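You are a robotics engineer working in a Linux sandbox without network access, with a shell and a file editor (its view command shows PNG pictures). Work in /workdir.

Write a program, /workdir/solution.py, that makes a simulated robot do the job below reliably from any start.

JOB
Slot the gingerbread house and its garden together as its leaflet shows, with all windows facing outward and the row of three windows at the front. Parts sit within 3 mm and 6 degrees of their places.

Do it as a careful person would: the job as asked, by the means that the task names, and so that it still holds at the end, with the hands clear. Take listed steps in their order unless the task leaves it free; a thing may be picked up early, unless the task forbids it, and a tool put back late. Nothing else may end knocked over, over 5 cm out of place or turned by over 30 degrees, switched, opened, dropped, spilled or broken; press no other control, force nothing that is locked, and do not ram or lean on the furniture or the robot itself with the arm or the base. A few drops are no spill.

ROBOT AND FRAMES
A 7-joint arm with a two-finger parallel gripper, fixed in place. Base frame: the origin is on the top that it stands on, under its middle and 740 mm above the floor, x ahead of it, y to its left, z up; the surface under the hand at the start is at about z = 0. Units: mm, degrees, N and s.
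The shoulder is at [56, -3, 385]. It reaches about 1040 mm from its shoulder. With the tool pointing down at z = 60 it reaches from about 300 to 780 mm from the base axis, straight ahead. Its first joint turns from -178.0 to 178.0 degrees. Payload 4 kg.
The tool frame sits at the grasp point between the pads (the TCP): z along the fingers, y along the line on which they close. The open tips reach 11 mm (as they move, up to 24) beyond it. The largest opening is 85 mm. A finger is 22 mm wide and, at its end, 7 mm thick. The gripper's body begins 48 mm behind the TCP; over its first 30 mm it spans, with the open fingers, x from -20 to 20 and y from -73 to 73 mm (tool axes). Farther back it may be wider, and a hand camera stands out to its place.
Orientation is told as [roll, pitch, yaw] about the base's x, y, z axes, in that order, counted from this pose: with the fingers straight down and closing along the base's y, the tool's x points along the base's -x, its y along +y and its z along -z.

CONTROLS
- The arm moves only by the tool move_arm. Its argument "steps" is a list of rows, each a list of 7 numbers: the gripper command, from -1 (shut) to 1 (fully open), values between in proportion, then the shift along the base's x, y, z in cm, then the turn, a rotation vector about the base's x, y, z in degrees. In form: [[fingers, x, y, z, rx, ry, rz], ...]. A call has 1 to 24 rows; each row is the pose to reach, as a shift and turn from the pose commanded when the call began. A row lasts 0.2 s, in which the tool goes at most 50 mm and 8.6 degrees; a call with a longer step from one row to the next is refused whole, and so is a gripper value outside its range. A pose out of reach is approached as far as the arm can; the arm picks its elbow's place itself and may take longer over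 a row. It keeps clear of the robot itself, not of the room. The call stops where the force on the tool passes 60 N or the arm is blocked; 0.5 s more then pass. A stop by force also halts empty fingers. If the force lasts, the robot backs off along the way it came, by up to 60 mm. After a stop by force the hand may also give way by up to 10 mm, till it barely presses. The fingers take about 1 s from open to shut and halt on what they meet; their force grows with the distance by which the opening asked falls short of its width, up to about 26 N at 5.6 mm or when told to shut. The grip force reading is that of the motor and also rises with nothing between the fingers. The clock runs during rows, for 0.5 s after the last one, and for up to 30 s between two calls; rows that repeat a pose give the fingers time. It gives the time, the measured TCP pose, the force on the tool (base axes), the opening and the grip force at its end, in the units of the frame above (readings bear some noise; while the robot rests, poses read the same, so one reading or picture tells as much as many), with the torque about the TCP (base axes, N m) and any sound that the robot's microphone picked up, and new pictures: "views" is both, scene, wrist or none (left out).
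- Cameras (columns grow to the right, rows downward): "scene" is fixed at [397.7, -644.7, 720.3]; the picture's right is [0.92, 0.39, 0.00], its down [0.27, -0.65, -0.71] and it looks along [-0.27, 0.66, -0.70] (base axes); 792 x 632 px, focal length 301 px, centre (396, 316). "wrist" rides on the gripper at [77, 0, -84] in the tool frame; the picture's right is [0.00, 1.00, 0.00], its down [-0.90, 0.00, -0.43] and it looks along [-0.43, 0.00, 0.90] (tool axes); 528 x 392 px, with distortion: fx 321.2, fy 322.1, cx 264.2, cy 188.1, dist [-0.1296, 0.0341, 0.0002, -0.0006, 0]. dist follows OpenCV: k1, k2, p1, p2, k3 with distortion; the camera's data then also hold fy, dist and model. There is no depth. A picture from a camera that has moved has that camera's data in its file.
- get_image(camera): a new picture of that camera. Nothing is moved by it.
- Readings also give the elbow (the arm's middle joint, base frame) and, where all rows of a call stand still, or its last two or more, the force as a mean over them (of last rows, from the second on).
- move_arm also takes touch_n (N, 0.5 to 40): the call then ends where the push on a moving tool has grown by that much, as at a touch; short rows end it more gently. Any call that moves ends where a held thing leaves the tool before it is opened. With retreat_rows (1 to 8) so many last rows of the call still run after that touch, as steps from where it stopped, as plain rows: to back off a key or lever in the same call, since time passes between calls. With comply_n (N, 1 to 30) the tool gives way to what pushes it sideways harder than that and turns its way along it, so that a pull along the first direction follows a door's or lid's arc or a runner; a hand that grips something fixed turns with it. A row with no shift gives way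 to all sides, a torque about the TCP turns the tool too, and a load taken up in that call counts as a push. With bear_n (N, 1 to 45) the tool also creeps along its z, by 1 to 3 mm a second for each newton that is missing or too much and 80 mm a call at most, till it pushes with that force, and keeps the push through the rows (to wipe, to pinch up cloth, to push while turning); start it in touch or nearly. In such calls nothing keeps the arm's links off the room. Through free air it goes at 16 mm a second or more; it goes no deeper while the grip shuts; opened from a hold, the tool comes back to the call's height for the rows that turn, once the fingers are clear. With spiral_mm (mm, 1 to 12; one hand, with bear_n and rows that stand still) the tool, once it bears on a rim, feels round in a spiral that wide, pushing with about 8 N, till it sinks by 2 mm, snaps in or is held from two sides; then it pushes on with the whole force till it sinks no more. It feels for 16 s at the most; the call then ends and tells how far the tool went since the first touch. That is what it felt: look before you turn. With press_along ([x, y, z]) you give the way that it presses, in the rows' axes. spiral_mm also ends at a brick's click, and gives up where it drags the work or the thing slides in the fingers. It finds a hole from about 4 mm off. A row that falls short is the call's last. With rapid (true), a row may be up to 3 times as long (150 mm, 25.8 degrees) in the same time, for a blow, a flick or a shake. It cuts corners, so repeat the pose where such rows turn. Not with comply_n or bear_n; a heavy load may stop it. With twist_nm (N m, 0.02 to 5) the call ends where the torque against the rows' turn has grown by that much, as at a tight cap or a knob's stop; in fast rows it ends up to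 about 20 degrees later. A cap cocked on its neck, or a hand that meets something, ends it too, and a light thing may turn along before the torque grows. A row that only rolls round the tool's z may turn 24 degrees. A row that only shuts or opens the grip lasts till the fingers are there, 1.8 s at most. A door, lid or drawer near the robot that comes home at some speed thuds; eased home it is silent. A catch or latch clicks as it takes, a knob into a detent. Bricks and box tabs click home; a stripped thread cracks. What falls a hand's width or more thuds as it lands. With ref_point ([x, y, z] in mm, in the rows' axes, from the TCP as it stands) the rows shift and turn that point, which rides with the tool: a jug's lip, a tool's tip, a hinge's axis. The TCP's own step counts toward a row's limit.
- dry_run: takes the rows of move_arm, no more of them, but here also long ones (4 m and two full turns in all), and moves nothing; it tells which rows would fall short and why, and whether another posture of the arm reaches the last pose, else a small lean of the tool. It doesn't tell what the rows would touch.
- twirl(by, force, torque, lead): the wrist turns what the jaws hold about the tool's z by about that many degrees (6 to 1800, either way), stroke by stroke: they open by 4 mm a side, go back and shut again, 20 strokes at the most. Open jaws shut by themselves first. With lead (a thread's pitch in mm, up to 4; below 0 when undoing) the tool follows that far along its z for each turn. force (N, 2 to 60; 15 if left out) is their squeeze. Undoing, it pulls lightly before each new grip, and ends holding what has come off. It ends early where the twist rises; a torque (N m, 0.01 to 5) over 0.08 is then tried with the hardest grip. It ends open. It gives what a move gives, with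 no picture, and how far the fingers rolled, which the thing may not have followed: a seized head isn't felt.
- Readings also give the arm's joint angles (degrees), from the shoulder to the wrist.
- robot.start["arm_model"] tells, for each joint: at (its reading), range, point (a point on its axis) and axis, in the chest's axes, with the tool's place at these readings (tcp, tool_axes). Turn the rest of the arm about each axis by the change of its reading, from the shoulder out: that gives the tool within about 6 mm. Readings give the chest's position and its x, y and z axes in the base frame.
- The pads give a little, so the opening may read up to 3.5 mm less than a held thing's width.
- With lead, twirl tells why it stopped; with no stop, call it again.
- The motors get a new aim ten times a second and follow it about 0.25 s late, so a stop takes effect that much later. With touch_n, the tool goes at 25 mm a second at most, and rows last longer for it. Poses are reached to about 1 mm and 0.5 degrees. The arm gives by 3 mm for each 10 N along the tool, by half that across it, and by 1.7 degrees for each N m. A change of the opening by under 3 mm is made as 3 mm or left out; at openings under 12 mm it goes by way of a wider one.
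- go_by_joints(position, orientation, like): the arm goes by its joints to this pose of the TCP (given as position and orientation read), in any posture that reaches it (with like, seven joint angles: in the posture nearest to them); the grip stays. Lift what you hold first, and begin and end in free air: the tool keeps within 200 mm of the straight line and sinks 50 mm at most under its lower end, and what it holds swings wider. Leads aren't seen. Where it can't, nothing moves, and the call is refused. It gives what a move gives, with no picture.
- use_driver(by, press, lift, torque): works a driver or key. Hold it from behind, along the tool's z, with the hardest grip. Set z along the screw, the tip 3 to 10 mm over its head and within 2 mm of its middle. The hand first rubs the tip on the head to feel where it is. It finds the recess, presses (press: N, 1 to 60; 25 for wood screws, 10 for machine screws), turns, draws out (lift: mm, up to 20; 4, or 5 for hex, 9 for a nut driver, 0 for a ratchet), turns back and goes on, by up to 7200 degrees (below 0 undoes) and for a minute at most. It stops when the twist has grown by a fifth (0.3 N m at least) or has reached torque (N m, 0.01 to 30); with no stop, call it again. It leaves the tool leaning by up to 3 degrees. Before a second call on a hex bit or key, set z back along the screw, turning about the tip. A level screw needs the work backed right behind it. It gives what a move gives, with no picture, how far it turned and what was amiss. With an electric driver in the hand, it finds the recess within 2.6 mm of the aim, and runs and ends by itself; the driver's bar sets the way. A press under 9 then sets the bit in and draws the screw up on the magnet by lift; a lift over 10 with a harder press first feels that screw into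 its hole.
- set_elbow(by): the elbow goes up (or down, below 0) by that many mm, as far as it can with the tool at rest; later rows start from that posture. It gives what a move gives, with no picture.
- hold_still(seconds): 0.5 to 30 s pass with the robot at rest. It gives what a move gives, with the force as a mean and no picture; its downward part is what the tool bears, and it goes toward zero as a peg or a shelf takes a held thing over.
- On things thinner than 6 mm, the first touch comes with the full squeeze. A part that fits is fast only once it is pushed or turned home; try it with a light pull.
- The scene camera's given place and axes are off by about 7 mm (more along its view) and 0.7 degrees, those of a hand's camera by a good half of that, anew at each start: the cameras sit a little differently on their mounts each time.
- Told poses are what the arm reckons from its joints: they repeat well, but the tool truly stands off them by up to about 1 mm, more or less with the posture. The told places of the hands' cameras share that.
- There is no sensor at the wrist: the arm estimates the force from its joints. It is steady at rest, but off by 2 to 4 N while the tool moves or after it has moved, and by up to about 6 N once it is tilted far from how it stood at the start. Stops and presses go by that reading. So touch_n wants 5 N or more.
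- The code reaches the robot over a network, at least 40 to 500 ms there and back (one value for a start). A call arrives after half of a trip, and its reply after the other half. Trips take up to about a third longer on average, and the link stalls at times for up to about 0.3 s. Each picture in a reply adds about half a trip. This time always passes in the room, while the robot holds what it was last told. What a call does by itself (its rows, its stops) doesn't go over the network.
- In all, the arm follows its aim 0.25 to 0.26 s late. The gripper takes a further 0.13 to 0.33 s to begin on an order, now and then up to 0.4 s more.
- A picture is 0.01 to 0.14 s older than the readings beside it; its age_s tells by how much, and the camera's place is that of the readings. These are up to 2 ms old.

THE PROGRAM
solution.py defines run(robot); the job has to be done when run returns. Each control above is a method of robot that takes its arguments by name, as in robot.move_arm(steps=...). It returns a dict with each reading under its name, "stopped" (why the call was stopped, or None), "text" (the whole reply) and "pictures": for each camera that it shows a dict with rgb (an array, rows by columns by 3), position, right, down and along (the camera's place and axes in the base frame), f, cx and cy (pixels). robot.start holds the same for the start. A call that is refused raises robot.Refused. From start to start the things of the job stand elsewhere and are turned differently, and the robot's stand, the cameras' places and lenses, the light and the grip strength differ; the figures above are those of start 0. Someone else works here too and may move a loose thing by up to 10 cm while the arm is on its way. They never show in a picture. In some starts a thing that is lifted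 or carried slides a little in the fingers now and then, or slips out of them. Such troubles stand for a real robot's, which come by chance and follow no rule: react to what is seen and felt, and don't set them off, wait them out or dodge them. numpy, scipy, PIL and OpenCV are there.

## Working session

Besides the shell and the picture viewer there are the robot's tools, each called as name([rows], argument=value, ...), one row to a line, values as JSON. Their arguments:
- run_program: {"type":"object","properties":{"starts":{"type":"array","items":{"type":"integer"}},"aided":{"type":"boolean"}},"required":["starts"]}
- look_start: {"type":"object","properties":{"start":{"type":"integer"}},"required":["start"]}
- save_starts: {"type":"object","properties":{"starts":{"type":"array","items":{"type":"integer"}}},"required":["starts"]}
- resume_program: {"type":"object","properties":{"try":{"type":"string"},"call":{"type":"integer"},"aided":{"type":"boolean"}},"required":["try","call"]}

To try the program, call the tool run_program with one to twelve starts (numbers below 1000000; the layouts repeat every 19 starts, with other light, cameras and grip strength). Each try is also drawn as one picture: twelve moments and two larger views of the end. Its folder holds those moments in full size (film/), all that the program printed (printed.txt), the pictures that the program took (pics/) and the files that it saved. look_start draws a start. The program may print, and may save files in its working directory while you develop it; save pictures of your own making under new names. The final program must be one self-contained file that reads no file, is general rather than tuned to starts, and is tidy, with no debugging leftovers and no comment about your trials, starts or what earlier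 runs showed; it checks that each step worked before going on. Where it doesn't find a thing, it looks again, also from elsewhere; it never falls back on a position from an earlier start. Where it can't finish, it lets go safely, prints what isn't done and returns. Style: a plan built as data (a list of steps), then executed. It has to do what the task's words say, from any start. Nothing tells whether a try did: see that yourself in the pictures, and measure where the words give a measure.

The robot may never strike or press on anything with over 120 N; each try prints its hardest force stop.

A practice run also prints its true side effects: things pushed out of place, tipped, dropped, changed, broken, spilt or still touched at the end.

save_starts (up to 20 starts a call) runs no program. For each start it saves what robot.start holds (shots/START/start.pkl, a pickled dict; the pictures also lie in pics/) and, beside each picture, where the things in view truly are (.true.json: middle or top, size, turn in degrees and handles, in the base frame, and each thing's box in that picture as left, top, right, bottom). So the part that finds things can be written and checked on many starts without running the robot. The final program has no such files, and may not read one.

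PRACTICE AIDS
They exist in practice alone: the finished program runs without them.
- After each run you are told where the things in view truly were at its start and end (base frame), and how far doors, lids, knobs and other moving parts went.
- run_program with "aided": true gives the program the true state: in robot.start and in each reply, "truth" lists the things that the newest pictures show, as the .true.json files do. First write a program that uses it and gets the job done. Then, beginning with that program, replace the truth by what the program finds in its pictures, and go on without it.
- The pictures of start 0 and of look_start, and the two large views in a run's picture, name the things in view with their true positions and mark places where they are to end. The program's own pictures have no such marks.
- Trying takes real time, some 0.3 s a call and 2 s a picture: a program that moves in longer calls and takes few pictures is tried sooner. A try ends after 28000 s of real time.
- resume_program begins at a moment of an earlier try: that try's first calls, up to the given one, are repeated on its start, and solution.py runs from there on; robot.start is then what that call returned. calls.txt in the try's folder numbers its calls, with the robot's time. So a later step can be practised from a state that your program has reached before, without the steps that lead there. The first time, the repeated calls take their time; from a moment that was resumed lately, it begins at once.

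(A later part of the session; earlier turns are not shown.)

```bash
cd /workdir; cat src/h_builder.py; cat tmp/dev_tail.py; cat build.sh
```

```text
# ---------------------------------------------------------------- building

STEPS = {step.name: step for step in PLAN}
STILL = (.2, .6, .2, .5, .2, .6)    # how far a part may be from where it was gripped, in the tool's axes
SLID = (4, .6, 5, .6, 7, .6)
PECKS = ((0, 0), (0, .5), (0, -.5), (1, 0), (-1, 0), (0, .9), (0, -.9))


class Builder(Scout):
    """Carries out the steps of the plan."""

    def __init__(self, robot):
        super().__init__(robot)
        self.placed, self.origins = {}, {}
        self.hold = self.first_grasp = None

    def assemble(self, step):
        for _ in range(5):
            try:
                if self.base.lost:
                    self.find_again(self.base)
                part = self.pick(step)
                self.insert(step)
                self.release(step)
                if step.snug:
                    self.press_home(step, part)
                self.check(step, part)
                return
            except Trouble as trouble:
                print(f'{step.name}: {trouble}')
                if self.held:
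                    self.put_back()
        raise Trouble(f"the {step.name} wouldn't go in")

    # taking a part

    def handling(self, step, part, place):
        return plan_handling(self.room, part, place, self.entry(step), step.approach)

    def choose(self, step):
        """Of parts that are alike, take the one that leaves the best handling for all of them."""
        steps = [other for other in PLAN if other.kind == step.kind and other.name not in self.placed]
        parts = [part for part in self.room.all(step.kind) if part not in self.placed.values()]
        for part in parts:
            if part.lost:
                self.find_again(part)
        parts = [part for part in parts if part.holder is self.base] or parts
        choices = [[self.handling(other, part, part.pose) for other, part in zip(steps, order)]
                   for order in permutations(parts)]
        best = min(choices, key=lambda choice: choice[0].cost + sum(min(later.cost, 1000) for later in choice[1:]))[0]
        return best.part or parts[0]

    def inspect(self, part):
        """See that a part and the loose things near it are where they were, and which way it faces."""
        trims, sides = KINDS[part.kind].trims, (0, 180) if KINDS[part.kind].trims or part.holder else (0, 90, 180, 270)
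        for _ in range(3):
            view = self.look_closely(part, heading(part.pose[:3, 1]) + np.array(sides), 55 if trims else 65)
            there = self.track(part, view)
            for thing in self.room.things:
                if thing is not part and self.in_plain_view(thing, view) and not self.track(thing, view):
                    self.find_again(thing)
            if not there:
                self.find_again(part)
            elif not trims or self.read_trim(part, view):
                return
            else:
                sides = (0,)

    def read_trim(self, part, view):
        """Tell by its trim which way a part faces, and which of the walls it is. Returns whether the picture settles that."""
        side = unit(apply(inv(part.pose), view.camera[:3, 3]))[1]
        if abs(side) < .2:
            return False
        towards = part.pose @ turn(180 * Z * (side > 0))
        twins = [twin for kind in KINDS[part.kind].trims for twin in self.room.all(kind) if twin not in self.placed.values()]
        contrasts = [trim_contrast(view, twin.shape, towards) for twin in twins]
        if max(contrasts) < 1.35:
            part.pose = towards @ turn(180 * Z)
            return len(twins) == 1
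        twin = twins[np.argmax(contrasts)]
        part.pose, part.kind, twin.kind = towards, twin.kind, part.kind
        return True

    def look_closely(self, part, bearings, dip):
        self.arm.opening = 0
        return self.look_at(part.middle + part.shape.radius / 4 * Z, 260 + part.shape.radius * .7, bearings, dip)

    def in_plain_view(self, thing, view):
        if thing.holder or not KINDS[thing.kind].holds:
            return False
        points = apply(thing.pose, thing.shape.spot[:40])
        nearest = view.trace(unit(points - view.camera[:3, 3]), [(thing.shape, thing.pose)] + self.room.scene(thing))[1]
        return (view.shows(view.project(points)) & (nearest == 0)).mean() > .9

    def pick(self, step):
        part = self.choose(step)
        self.inspect(part)
        if part.kind != step.kind:
            part = self.choose(step)
            self.inspect(part)
        if self.handling(step, part, part.pose).cost == np.inf:
            self.shunt(step, part)
            self.inspect(part)
        self.take(self.handling(step, part, part.pose), step.marks[0] + 10 if part.holder is self.base else 25)
        return part

    def shunt(self, step, part):
        """Set a part down anew, turned or at a place that has come free, since no grasp suits both its place and its seat."""
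        places = [part.pose] + [origin.pose for origin in self.origins.values() if origin.holder is part.holder]
        spots = [place @ turn(yaw * Z) for place in places for yaw in range(0, 360, 180 if part.holder else 90)]
        options = [(plan_handling(self.room, part, part.pose, spot), spot) for spot in spots
                   if self.room.vacant(apply(spot, 1.1 * part.shape.cloud)[:, :2], part, part.holder).all()]
        handling, spot = min(options, key=lambda option: option[0].cost + self.handling(step, part, option[1]).cost,
                             default=(Handling(np.inf), None))
        self.take(handling, 25)
        self.origins[part].pose = upright(part.kind, spot)
        self.put_back()

    def take(self, handling, lift):
        if handling.cost == np.inf:
            raise Trouble('the hand has no room to take it and put it in')
        part, hold, grasp = handling.part, handling.hold, handling.grasp
        seen = part.pose = part.pose @ handling.turned
        self.arm.opening = hold.opening
        self.travel(part.pose @ shift(HOVER * Z) @ grasp)
        for attempt in range(4):
            view = self.view()
            if not self.track(part, view, 1.2, seen):
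                self.move([seen @ shift(HOVER * Z) @ grasp], speed=.3)
                raise Trouble("it isn't where it was")
            off = six_of(inv(view.tool) @ part.pose @ grasp)
            if attempt == 3 or (abs(off) < (1.2, .6, 1.2, 1.5, 2, 1.5)).all():
                break
            aim = part.pose @ grasp @ inv(view.tool) @ self.arm.aim
            self.move([shift(8 * part.pose[:3, 2]) @ aim, aim], speed=.3, hold=1, look=True)
        self.squeeze(hold)
        self.grasp = self.first_grasp = grasp @ inv(motion(off * (1, 0, 1, 0, 1, 0)))
        if part.holder is not self.base:
            self.origins[part] = Thing(part.kind, self.arm.aim @ inv(self.grasp), part.holder)
        self.held, self.hold, part.holder = part, hold, None
        self.move([shift(lift * part.pose[:3, 2]) @ self.arm.aim], speed=.15, hold=1, look=True)
        self.see_held(self.view())

    def squeeze(self, hold):
        """Close the fingers till they hold the part lightly."""
        for harder in (0, 0, .1, .1, .2, .3, .4, .6, .9, 1.3, 1.8, 2.4):
            self.arm.follow([], hold=5, opening=hold.width - hold.bite - harder)
            if self.arm.reply['grasp_force'] > 1.2:
                return
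            self.arm.follow([], hold=3, opening=hold.opening)
        self.move([shift(HOVER * Z) @ self.arm.aim])
        raise Trouble('the fingers closed on nothing')

    def see_held(self, view):
        """Note how the part sits in the fingers. Returns whether the picture shows that."""
        part, pinch, due = self.held, self.grasp @ shift(14 * Z), view.tool @ inv(self.grasp)
        found = fit([view], part.shape, due, about(pinch, STILL), self.room.scene(part), (4, 2))
        if found.quality < .7:
            slid = hunt([view], part.shape, due, about(pinch, SLID), self.room.scene(part))
            if slid.quality > max(found.quality + .2, .5):
                found, self.grasp = slid, inv(slid.pose) @ view.tool
        if found.quality < .3 and self.arm.reply['grasp_force'] < .8:
            part.pose, part.lost = upright(part.kind, due), True
            self.held = self.grasp = None
            raise Trouble('it has slipped out of the fingers')
        part.pose = found.pose
        return found.quality > .3

    def put_back(self):
        """Set the held part down where it came from, feeling for the groove or hole that it stood in."""
        part, origin = self.held, self.origins[self.held]
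        self.travel(origin.pose @ shift(30 * Z) @ self.grasp)
        for aside in (0, 0, 1, -1, 2, -2, 3, -3):
            self.descend(origin.pose @ shift(0, aside, 15) @ self.grasp, origin.pose, .15)
            self.see_held(self.view())
            if self.enter(origin.pose, (7,)):
                break
        self.let_go()
        part.pose, part.holder = origin.pose, origin.holder
        self.move([shift(HOVER * Z) @ self.arm.aim], speed=.3)

    def let_go(self):
        self.arm.follow([], hold=4, opening=self.hold.opening)
        self.held = self.grasp = None

    # putting it in

    def seat(self, step):
        """Where a part belongs, given how the parts that carry it stand."""
        seat = self.base.pose @ step.seat
        due, real = [], []
        for name in step.hosts:
            if name in self.placed:
                host = inv(step.seat) @ STEPS[name].seat
                contact = inv(host)[:3, 3] * (1, 0, 1)
                due.append(apply(host, contact))
                real.append(apply(inv(seat) @ self.placed[name].pose, contact))
        if not due:
            return seat
        yaw = (heading(real[-1] - real[0]) - heading(due[-1] - due[0]) + 180) % 360 - 180
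        return seat @ shift(np.mean(real, 0) - np.mean(due, 0)) @ turn(yaw * Z)

    def entry(self, step):
        """Where the hand brings a part to."""
        return self.seat(step) @ step.leaning

    def see_seat(self, step, view):
        base = fit([view], self.base.shape, upright('base', self.base.pose), (1.5, 1.5, .5, .15, .15, .4),
                   self.room.scene(self.base), (8, 3, 2))
        if base.quality < .3 and base.count > 60:
            self.base.lost = True
            raise Trouble("the base isn't where it was")
        self.room.move(self.base, base.pose)
        for name in step.hosts:
            host = self.placed[name]
            found = fit([view], host.shape, host.pose, (.5, .5, .3, .25, .15, .8), self.room.scene(host), (4, 2),
                        self.seat(STEPS[name]))
            host.pose = found.pose if found.quality > .3 else host.pose

    def measure(self, step):
        """From a new picture: the seat, and the held part's pose as told from it."""
        view = self.view()
        seen, slip = self.see_held(view), six_of(inv(self.first_grasp) @ self.grasp)
        if not seen or norm(slip[:3]) > 10 or norm(slip[3:]) > 12:
            raise Trouble('it has slid in the fingers')
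        self.see_seat(step, view)
        return self.entry(step), inv(self.entry(step)) @ self.held.pose

    def insert(self, step):
        self.travel(self.entry(step) @ shift(step.way[0]) @ self.grasp)
        for offset in step.approach[1:]:
            seat, pose = self.measure(step)
            self.descend(seat @ shift(offset) @ inv(seat @ pose) @ self.arm.aim, seat, .25)
        for peck in PECKS:
            self.line_up(step, shift(*peck, step.marks[0]))
            top = self.arm.aim
            if self.enter(self.entry(step), step.marks[1:], step.snug):
                return
            self.descend(top, seat, .15)
        raise Trouble("it won't enter its seat")

    def descend(self, aim, seat, speed):
        """Come to a pose from above, so that the joints lag as they will when the part goes in."""
        self.move([shift(8 * seat[:3, 2]) @ turn(.15 * Z) @ aim, aim], speed=speed, hold=1, look=True)

    def line_up(self, step, goal):
        """Correct the part's place at the gate. The wrist's joints stick a little, so slight turns are left alone."""
        for gain in (1, .9, .8, .7, .6, .6, .5, 0):
            seat, pose = self.measure(step)
            off = six_of(inv(goal) @ pose)
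            off[3:] *= abs(off[3:]) > (.7, .7, max(.4, 20 / (step.span + 5)))
            if not gain or (abs(off) <= np.array((.5, .25, 1, 0, 0, 0)) * (1.6 - .6 * gain)).all():
                return
            self.descend(seat @ goal @ motion(-gain * off) @ inv(seat @ goal) @ self.arm.aim, seat, .12)

    def enter(self, seat, marks, snug=0):
        """Lower the part from mark to mark and home. Returns whether it kept up with the hand's aim all the way."""
        top, height = self.arm.aim, (inv(seat) @ self.held.pose)[2, 3]
        for mark in marks + (0,):
            self.arm.follow([shift((mark - height) * seat[:3, 2]) @ top], speed=.08, hold=1, look=True, touch_n=8)
            if not self.see_held(self.view()) or (inv(seat) @ self.held.pose)[2, 3] > max(mark + 1.4, 2.5, snug):
                return False
        return True

    def release(self, step):
        seat, home, self.held.holder = self.entry(step), self.arm.aim, self.base
        self.let_go()
        self.move([seat @ shift(offset) @ inv(seat) @ home for offset in step.way[::-1]], speed=.3)

    def press_home(self, step, part):
        """Press on a part's top with the shut fingers, a little harder each time, till it is seen to be down."""
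        hand = frame(part.shape.high[2] * Z, self.first_grasp[:3, 0], self.first_grasp[:3, 2]) @ shift(-fingertip(0) * Z)
        for beyond in (3, 4.5, 6):
            above, below = [self.seat(step) @ shift(height * Z) @ hand for height in (20, -beyond)]
            self.arm.opening = 0
            self.travel(above)
            self.arm.follow([below], speed=.08, hold=2)
            self.move([above], speed=.3)
            if self.see_placed(step, part)[2] < 1.6:
                return

    def see_placed(self, step, part):
        """How far a part is from its seat. Unless the first picture shows it there, it is seen from more sides."""
        inward = np.sign((on_base(0, 39, 0) - step.seat)[:2, 3] @ step.seat[:2, 1] + .1)
        views, off = [], None
        for aside in (0, 60, -60, 180):
            before = self.base.pose
            views.append(self.look_closely(part, [heading(inward * self.seat(step)[:3, 1]) + aside], 50))
            self.see_seat(step, views[-1])
            for earlier in views[:-1]:
                earlier.camera = self.base.pose @ inv(before) @ earlier.camera
            seat, others = self.seat(step), self.room.scene(part)
            found = fit(views, part.shape, seat, (.4, .4, 2, 2, 2, 1.5), others, (6, 3, 2))
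            if found.quality < .6:
                found = max(found, hunt(views, part.shape, seat @ shift(5 * Z), (3, 3, 6, 5, 5, 5), others),
                            key=lambda other: other.quality + .15 * (other is found))
            if found.quality > .45:
                part.pose, off = found.pose, six_of(inv(seat) @ found.pose)
                if norm(off[:3]) < 2 and norm(off[3:]) < 4:
                    break
        if off is None:
            part.lost = True
            raise Trouble("it isn't in its place")
        return off

    def check(self, step, part):
        off = self.see_placed(step, part)
        if norm(off[:3]) > 2.8 or norm(off[3:]) > 5.5:
            raise Trouble("it doesn't sit in its place")
        self.placed[step.name] = part


def run(robot):
    builder = Builder(robot)
    try:
        builder.survey()
        for step in PLAN:
            builder.assemble(step)
    except Trouble as trouble:
        print('Not done:', ', '.join(step.name for step in PLAN if step.name not in builder.placed), f'({trouble})')


# ---- development wrapper
import pickle as _p, time as _t, sys as _s, traceback as _tb
np.set_printoptions(precision=2,suppress=True,linewidth=200)
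_FITS=[];_NAME={id(s):k for k,s in SHAPES.items()};_B=[None]
class Rec:
    def __init__(s,r): s.r=r;s.start=r.start;s.Refused=r.Refused;s.shots=[];s.log=[]
    def __getattr__(s,n):
        def f(**k):
            try: o=getattr(s.r,n)(**k)
            except s.r.Refused as e: _log('  refused',n,str(e)[:80]);raise
            if 'wrist' in (o.get('pictures') or {}): o['shot']=len(s.shots);s.shots.append(o)
            if o.get('stopped'): _log('  STOP',n,o['stopped'][:90],o['wrist_force'],o['width'],o['grasp_force'])
            s.log.append((n,k,{a:b for a,b in o.items() if a not in('pictures','truth')}))
            return o
        return f
_LOG=open('dev.txt','w',buffering=1)
def _log(*a):
    r=_B[0].arm.robot if _B[0] else None
    print(f"[{len(r.log)}|{len(r.shots)-1}|{_B[0].arm.reply['time_s']:.0f}]" if r else '',*a,file=_LOG)
_vi=View.__init__
def _vinit(s,reply,mount): _vi(s,reply,mount);s.shot=reply.get('shot',-1)
View.__init__=_vinit
_fit=fit
def fit(views,shape,start,spread,others=(),spans=(8,3),prior=None):
    f=_fit(views,shape,start,spread,others,spans,prior)
    fr=_s._getframe(1)
    while fr.f_code.co_name.startswith('<') or fr.f_code.co_name=='hunt': fr=fr.f_back
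    _FITS.append(dict(by=fr.f_code.co_name,shots=[v.shot for v in views],kind=_NAME[id(shape)],start=start,spread=spread,others=[(_NAME[id(a)],b) for a,b in others],spans=spans,prior=prior,pose=f.pose,q=f.quality,e=f.edges,c=f.colours,n=f.count,cov=f.spread))
    return f
def _wrap(cls,name,after):
    old=getattr(cls,name)
    def new(s,*a,**k):
        n=len(_FITS);t=_t.process_time()
        try: o=old(s,*a,**k)
        except Trouble as e: _log(' !',name,e,[(f['kind'],round(f['q'],2)) for f in _FITS[n:][-5:]]);raise
        after(s,a,o,_FITS[n:],_t.process_time()-t);return o
    setattr(cls,name,new)
_q=lambda F:' '.join(f"{f['kind'][:5]}{f['q']:.2f}/{f['n']}" for f in F)
_wrap(Scout,'calibrate',lambda s,a,o,F,t:_log('calib',six_of(inv(told_mount(s.arm.robot.start))@s.mount),place_of(s.base.pose),sum(f['q']>.5 and f['n']>200 for f in F[len(F)//2:])))
_wrap(Scout,'search',lambda s,a,o,F,t:_log('search',a[0],' '.join(f'{f.quality:.2f}{place_of(f.pose).round().astype(int).tolist()}'.replace(' ','') for f in o[:3]),f'{t:.1f}s'))
_wrap(Scout,'track',lambda s,a,o,F,t:_log('  track',_q(F),six_of(inv(F[0]['start'])@F[0]['pose'])))
_best=lambda F:max(F,key=lambda f:f['q'])
_wrap(Builder,'see_held',lambda s,a,o,F,t:_log('  held',_q(F[:1]),six_of(inv(F[0]['start'])@F[0]['pose']),'F',s.arm.reply['grasp_force'],'h',(inv(s.entry(_ST[0]))@s.held.pose)[2,3].round(1),'Wz',s.arm.reply['wrist_force'][2],*(['SLID' if s.held.pose is not F[0]['pose'] else 'best',round(_best(F[1:])['q'],2),six_of(inv(F[0]['start'])@_best(F[1:])['pose'])] if len(F)>1 else [])))
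_wrap(Builder,'squeeze',lambda s,a,o,F,t:_log('  squeeze',round(a[0].width-s.arm.opening,1),s.arm.reply['grasp_force'],s.arm.reply['width'],'tilt',round(angle(s.arm.aim[:3,2],-Z)*np.sign(-s.arm.aim[2,0])),a[0].width))
_wrap(Builder,'see_seat',lambda s,a,o,F,t:_log('  seat',_q(F),'off',six_of(inv(s.entry(a[0]))@s.held.pose) if s.held else '',*(['hosts',six_of(inv(s.base.pose@a[0].seat)@s.seat(a[0]))[[0,1,2,5]]] if a[0].hosts else [])))
_wrap(Builder,'enter',lambda s,a,o,F,t:_log('  ENTER',o))
_wrap(Builder,'see_placed',lambda s,a,o,F,t:_log('  sits',len(F[-1]['shots']),'views',o))
_wrap(Builder,'shunt',lambda s,a,o,F,t:_log('  SHUNTED',place_of(a[1].pose),t))
_wrap(Builder,'put_back',lambda s,a,o,F,t:_log('  PUT BACK'))
_wrap(Builder,'check',lambda s,a,o,F,t:_log('PLACED',a[0].name,_q([_best([f for f in F if f['kind']==a[0].kind])]),six_of(inv(s.base.pose@a[0].seat)@s.placed[a[0].name].pose)))
_wrap(Builder,'choose',lambda s,a,o,F,t:_log('choose',a[0].name,place_of(o.pose),f'{t:.1f}s'))
_ST=[None];_SNAP={}
def print(*a,**k):
    import builtins
    if 'file' not in k and _B[0]: _log('PRINT',*a)
    builtins.print(*a,**k)
_tc=trim_contrast
def trim_contrast(*a):
    c=_tc(*a);_log('  trim',round(c,2));return c
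_init=Builder.__init__
def _binit(s,r): _init(s,r);_B[0]=s
Builder.__init__=_binit
_as=Builder.assemble
def _asm(s,step):
    if not set(step.hosts)<=set(s.placed): return
    _ST[0]=step;T=s.room.things;ix=lambda t:None if t is None else T.index(t)
    _SNAP[step.name]=dict(call=len(s.arm.robot.log),mount=s.mount.copy(),things=[(t.kind,t.pose.copy(),ix(t.holder)) for t in T],placed={k:ix(t) for k,t in s.placed.items()},origins={ix(k):(o.pose.copy(),ix(o.holder)) for k,o in s.origins.items()},aim=s.arm.aim.copy(),opening=s.arm.opening)
    try: _as(s,step)
    except Trouble as e: _log('SKIP',step.name,e);print('SKIP',step.name,e)
Builder.assemble=_asm
_run=run
def run(robot):
    r=Rec(robot);t=_t.time()
    try: _run(r)
    except Exception: _tb.print_exc(file=_s.stdout)
    b=_B[0];print('placed',len(b.placed),'calls',len(r.log),'pics',len(r.shots),'sim',b.arm.reply['time_s'],'real',round(_t.time()-t),'cpu',round(_t.process_time()))
    _p.dump(r.shots,open('shots.pkl','wb'));_p.dump(r.log,open('log.pkl','wb'))
    _p.dump(dict(mount=b.mount,snap=_SNAP,fits=_FITS,things=[(t.kind,t.pose) for t in b.room.things],placed={k:t.pose for k,t in b.placed.items()}),open('fits.pkl','wb'))

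def _resume(blob,names=None):
    import base64
    d=_p.loads(base64.b64decode(blob));A=np.array
    def init(s,r):
        now=r.start;r.start=d['start'];_init(s,r);_B[0]=s;r.start=s.arm.reply=now
    def survey(s):
        s.mount=A(d['mount']);T=s.room.things=[Thing(k,A(p)) for k,p,h in d['things']];g=lambda i:None if i is None else T[i]
        for t,(k,p,h) in zip(T,d['things']): t.holder=g(h)
        s.base=T[0];s.room.floor=0;s.placed={k:T[i] for k,i in d['placed'].items()};s.origins={T[i]:Thing(T[i].kind,A(p),g(h)) for i,(p,h) in d['origins'].items()}
        s.arm.aim=A(d['aim']);s.arm.opening=d['opening'];PLAN[:]=[st for st in PLAN if st.name not in s.placed and (names is None or st.name in names)]
    Builder.__init__=init;Builder.survey=survey
#!/bin/bash
# build.sh [dev [extra]]
cd /workdir
cat src/a_frames.py src/b_shapes.py src/c_vision.py src/c_search.py src/d_parts.py src/e_arm.py src/f_room.py src/g_scout.py src/h_builder.py > tmp/all.py
cp tmp/all.py solution.py
if [ -n "$1" ]; then cat tmp/dev_tail.py >> solution.py; fi
if [ -n "$2" ]; then echo "$2" >> solution.py; fi
python -m pyflakes tmp/all.py 2>/dev/null; python -c "compile(open('solution.py').read(),'s','exec')"
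```

```bash
cd /workdir; cat dv.py; echo ------; cat tmp/ev.py; echo ------; cat tmp/res.py; echo -----; cat tmp/sub.py; ls runs | tail -40; df -h . | tail -1
```

```text
import sys,pickle,numpy as np,time,json,os
np.set_printoptions(precision=2,suppress=True,linewidth=160)
import glob
open('/workdir/tmp/all_dv.py','w').write(''.join(open(f'/workdir/src/{n}.py').read() for n in 'a_frames b_shapes c_vision c_search d_parts e_arm f_room g_scout h_builder'.split()))
exec(compile(open('/workdir/tmp/all_dv.py').read(),'/workdir/tmp/all_dv.py','exec'))
def load(run): return pickle.load(open(f'/workdir/runs/{run}/shots.pkl','rb'))
def P(x,y,z,yaw): return shift(x,y,z)@turn(yaw*Z)
def show(T): return np.r_[T[:3,3],Rotation.from_matrix(T[:3,:3]).as_euler('xyz',degrees=True)]
def draw(view,items,others=(),sc=3,crop=True,size=None):
    im=cv2.resize(((view.rgb/255)**.8*255).astype('u1'),None,fx=sc,fy=sc,interpolation=cv2.INTER_CUBIC);allp=[]
    for shape,pose in items:
        d=due_edges(view,shape,pose,list(others)+[i for i in items if i[1] is not pose])
        if not d: continue
        off,w=find_edges(view,*d[1:5],3);ok=(w*(abs(off)<1.2)).max(1)>.2
        for p,k in zip(d[1],ok): cv2.circle(im,tuple(np.round(((p+.5)*sc-.5)*8).astype(int)),10,(0,255,0) if k else (255,0,255),-1,cv2.LINE_AA,3)
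        allp+=list(d[1])
    if crop and allp:
        a=np.array(allp);c=(a.min(0)+a.max(0))/2;h=(a.max(0)-a.min(0)).max()/2+12
        im=cv2.getRectSubPix(im,(int(2*h*sc),)*2,tuple(c*sc))
    if size: im=cv2.resize(im,(size,size) if crop else (size,int(size*392/528)),interpolation=cv2.INTER_AREA if im.shape[1]>size else cv2.INTER_CUBIC)
    return im[::-1,::-1]
def sheet(ims,out,cols=3):
    h=max(i.shape[0] for i in ims);w=max(i.shape[1] for i in ims);o=np.zeros((h*((len(ims)+cols-1)//cols),w*cols,3),'u1')
    for k,i in enumerate(ims): o[k//cols*h:k//cols*h+i.shape[0],k%cols*w:k%cols*w+i.shape[1]]=i
    cv2.imwrite(out,o[...,::-1])
class Run:
    def __init__(s,name):
        s.name=name;s.S=load(name);d=pickle.load(open(f'/workdir/runs/{name}/fits.pkl','rb'));s.__dict__.update(d);s._v={}
    def view(s,i):
        if i not in s._v: s._v[i]=View(s.S[i],s.mount)
        return s._v[i]
    def sel(s,by=None,kind=None,shot=None,single=False):
        return [f for f in s.fits if (by is None or f['by']==by) and (kind is None or f['kind']==kind) and (shot is None or shot in f['shots']) and (not single or len(f['shots'])==1)]
    def others(s,f): return [(SHAPES[k],p) for k,p in f['others']]
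    def refit(s,f,**k):
        a=dict(views=[s.view(i) for i in f['shots']],shape=SHAPES[f['kind']],start=f['start'],spread=f['spread'],others=s.others(f),spans=f['spans'],prior=f['prior']);a.update(k);return fit(**a)
    def draw(s,f,i=0,size=300,pose=None,crop=True,sc=4):
        im=draw(s.view(f['shots'][i]),[(SHAPES[f['kind']],f['pose'] if pose is None else pose)],s.others(f),sc=sc,size=size,crop=crop).copy()
        cv2.putText(im,f"{s.name[-3:]}#{f['shots'][i]} e{f['e']:.2f} c{f['c']:.2f}",(2,14),0,.5,(255,255,0),1,cv2.LINE_AA);return im
def crop(R,f,i=0,pose=None,sc=4,pad=14,w=None):
    v=R.view(f['shots'][i]);S=SHAPES[f['kind']];pose=f['pose'] if pose is None else pose
    im=draw(v,[(S,pose)],R.others(f),sc=sc,crop=False)[::-1,::-1]
    p=v.project(apply(pose,S.point));p=p[v.shows(p)] if v.shows(p).any() else p
    lo=np.maximum(p.min(0)-pad,0);hi=np.minimum(p.max(0)+pad,v.size)
    if w: c=(lo[0]+hi[0])/2;lo[0]=max(0,c-w/2);hi[0]=min(v.size[0],c+w/2)
    im=im[int(lo[1]*sc):int(hi[1]*sc),int(lo[0]*sc):int(hi[0]*sc)][::-1,::-1].copy()
    cv2.putText(im,f"{R.name[9:]}#{f['shots'][i]} {f['q']:.2f}",(2,14),0,.5,(255,255,0),1,cv2.LINE_AA);return im
def true_of(R,shot,name,near):
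    c=[t for t in R.S[shot].get('truth',[]) if name in t['name']]
    return min(c,key=lambda t:norm(np.array(t['centre'])-near)) if c else None
def raw(R,sh,x0,x1,y0,y1,sc=4,grid=10):
    im=R.S[sh]['pictures']['wrist']['rgb'][y0:y1,x0:x1,:3]
    im=cv2.resize(((im/255)**.75*255).astype('u1'),None,fx=sc,fy=sc,interpolation=cv2.INTER_NEAREST if sc>4 else cv2.INTER_CUBIC)[::-1,::-1].copy()
    if grid:
        for x in range(0,im.shape[1],grid*sc): im[::6,x]=(0,255,255)
    cv2.putText(im,f"{R.name[9:]}#{sh}",(2,14),0,.5,(255,255,0),1,cv2.LINE_AA);return im
def whole(R,sh,sc=2,box=None):
    F=[f for f in R.fits if f['shots']==[sh]];last={}
    for f in F:
        key=(f['kind'],tuple(np.round(f['pose'][:3,3]/25)))
        if f['by']=='fit_held':
            key=f['kind']
            if key in last and last[key]['spans']==(2,2): continue
        last[key]=f
    v=R.view(sh);im=cv2.resize(((v.rgb/255)**.8*255).astype('u1'),None,fx=sc,fy=sc,interpolation=cv2.INTER_CUBIC)
    for f in last.values():
        d=due_edges(v,SHAPES[f['kind']],f['pose'],R.others(f))
        if not d: continue
        off,w=find_edges(v,*d[1:5],3);ok=(w*(abs(off)<1.2)).max(1)>.2
        for p,k in zip(d[1],ok): cv2.circle(im,tuple(np.round(((p+.5)*sc-.5)*8).astype(int)),8,(0,255,0) if k else (255,0,255),-1,cv2.LINE_AA,3)
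    im=im[::-1,::-1]
    if box: im=im[int(box[2]*sc):int(box[3]*sc),int(box[0]*sc):int(box[1]*sc)]
    im=im.copy();cv2.putText(im,f"{R.name[9:]}#{sh} "+' '.join(f"{f['kind'][:5]}{f['q']:.2f}" for f in last.values()),(2,14),0,.5,(255,255,0),1,cv2.LINE_AA);return im
------
exec(open('/workdir/tmp/data.py').read())
class Fake:
    def __init__(s,st): s.start=st
for name in sys.argv[1:]:
    r=Run(name);st=pickle.load(open(f"shots/{int(name.split('start')[1])%19}/start.pkl",'rb'))
    n=[f for f in r.fits if f['by']=='calibrate'];V=[r.view(i) for i in sorted({f['shots'][0] for f in n})];T=truth(r.S[:len(V)+1])
    b=Builder(Fake(st));b.mount=r.mount;b.base=Thing('base',r.things[0][1]);b.room.things.append(b.base);b.room.floor=0;line=name[4:]+': '
    for kind in ['leaflet']*2+sorted(['rack','strip']+[s.kind for s in PLAN],key=lambda kind: -SHAPES[kind].radius - 1000 * (kind in SLOTS)):
        F=b.search(kind,V)
        if not F: continue
        f=F[0];e=[six_of(inv(p)@f.pose) for k,p in T if k==kind];e=min(e,key=lambda e:norm(e[:2]),default=None)
        L=finder_for(kind).likeness(V,np.array([place_of(x.pose) for x in F]))
        n=sum(s.kind==kind for s in PLAN)+(kind=='leaflet')*2-len(b.room.all(kind))
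        bad='' if e is None or (norm(e[:2])<3 and (KINDS[kind].likeness>1 or abs(e[5])<8)) else f' BAD{e[[0,1,5]].round()}'
        alt=[(x.quality,l) for x,l in zip(F,L) if norm((x.pose-f.pose)[:2,3])>SHAPES[kind].radius/3]
        line+=f'{kind[:5]} {f.quality*100:.0f}/{L[0]*100:.0f}'+(f'({alt[0][0]*100:.0f}/{alt[0][1]*100:.0f})' if alt and n<=1 else '')+bad+' '
        b.room.things.append(Thing(kind,f.pose,b.holder_of(kind)))
    rk=b.room.all('rack')[0];print(line,place_of(rk.pose).round(),[round(float((inv(rk.pose)@t.pose)[1,3])) for t in b.room.riders(rk)])
    line='   plan: '
    for step in PLAN:
        p=b.choose(step);h=b.handling(step,p,p.pose)
        line+=f"{step.kind[:4]} {h.cost:.0f}/"+(f"{angle(h.grasp[:3,2],-Z)*np.sign(-h.grasp[2,0]):.0f} " if h.part else 'NONE ')
        p.pose=b.seat(step);p.holder=b.base;b.placed[step.name]=p
    print(line)
------
# res.py run step [names...] -> extra line for build.sh; prints the call number on stderr
import sys,pickle,base64,numpy as np
run,step=sys.argv[1:3];d=pickle.load(open(f'/workdir/runs/{run}/fits.pkl','rb'))['snap'][step]
st=pickle.load(open(f"/workdir/shots/{int(run.split('start')[1])%19}/start.pkl",'rb'))
st={k:v for k,v in st.items() if k not in('text','truth')};st['pictures']={'wrist':{k:v for k,v in st['pictures']['wrist'].items() if k!='rgb'}};d['start']=st
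def L(o):
    if isinstance(o,np.ndarray): return o.tolist()
    if isinstance(o,np.generic): return o.item()
    if isinstance(o,dict): return {k:L(v) for k,v in o.items()}
    if isinstance(o,(list,tuple)): return [L(v) for v in o]
    return o
print('call',d['call'],file=sys.stderr);print(f"_resume({base64.b64encode(pickle.dumps(L(d)))!r},{sys.argv[3:] or None})")
-----
def sub(f,a,b):
    f='/workdir/src/'+f+'.py' if '/' not in f else f
    s=open(f).read();assert s.count(a)==1,(f,a,s.count(a));open(f,'w').write(s.replace(a,b))
def between(f,a,b,new):
    f='/workdir/src/'+f+'.py' if '/' not in f else f
    s=open(f).read();assert s.count(a)==1,(f,a,s.count(a));i=s.index(a);j=s.index(b,i+1);open(f,'w').write(s[:i]+new+s[j:])
014_start4
014_start7
015_start16
015_start18
015_start9
016_start0
016_start1
016_start2
016_start3
016_start5
016_start8
017_start1
017_start8
018_start1
018_start2
018_start5
018_start8
019_start10
019_start11
019_start3
019_start4
019_start6
019_start7
019_start8
019_start9
020_start12
020_start14
020_start15
021_start14
022_start14
023_start19
023_start21
023_start24
023_start29
023_start31
023_start32
023_start34
023_start35
023_start36
023_start37
/dev/vda        252G  9.4G   72G  12% /
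```

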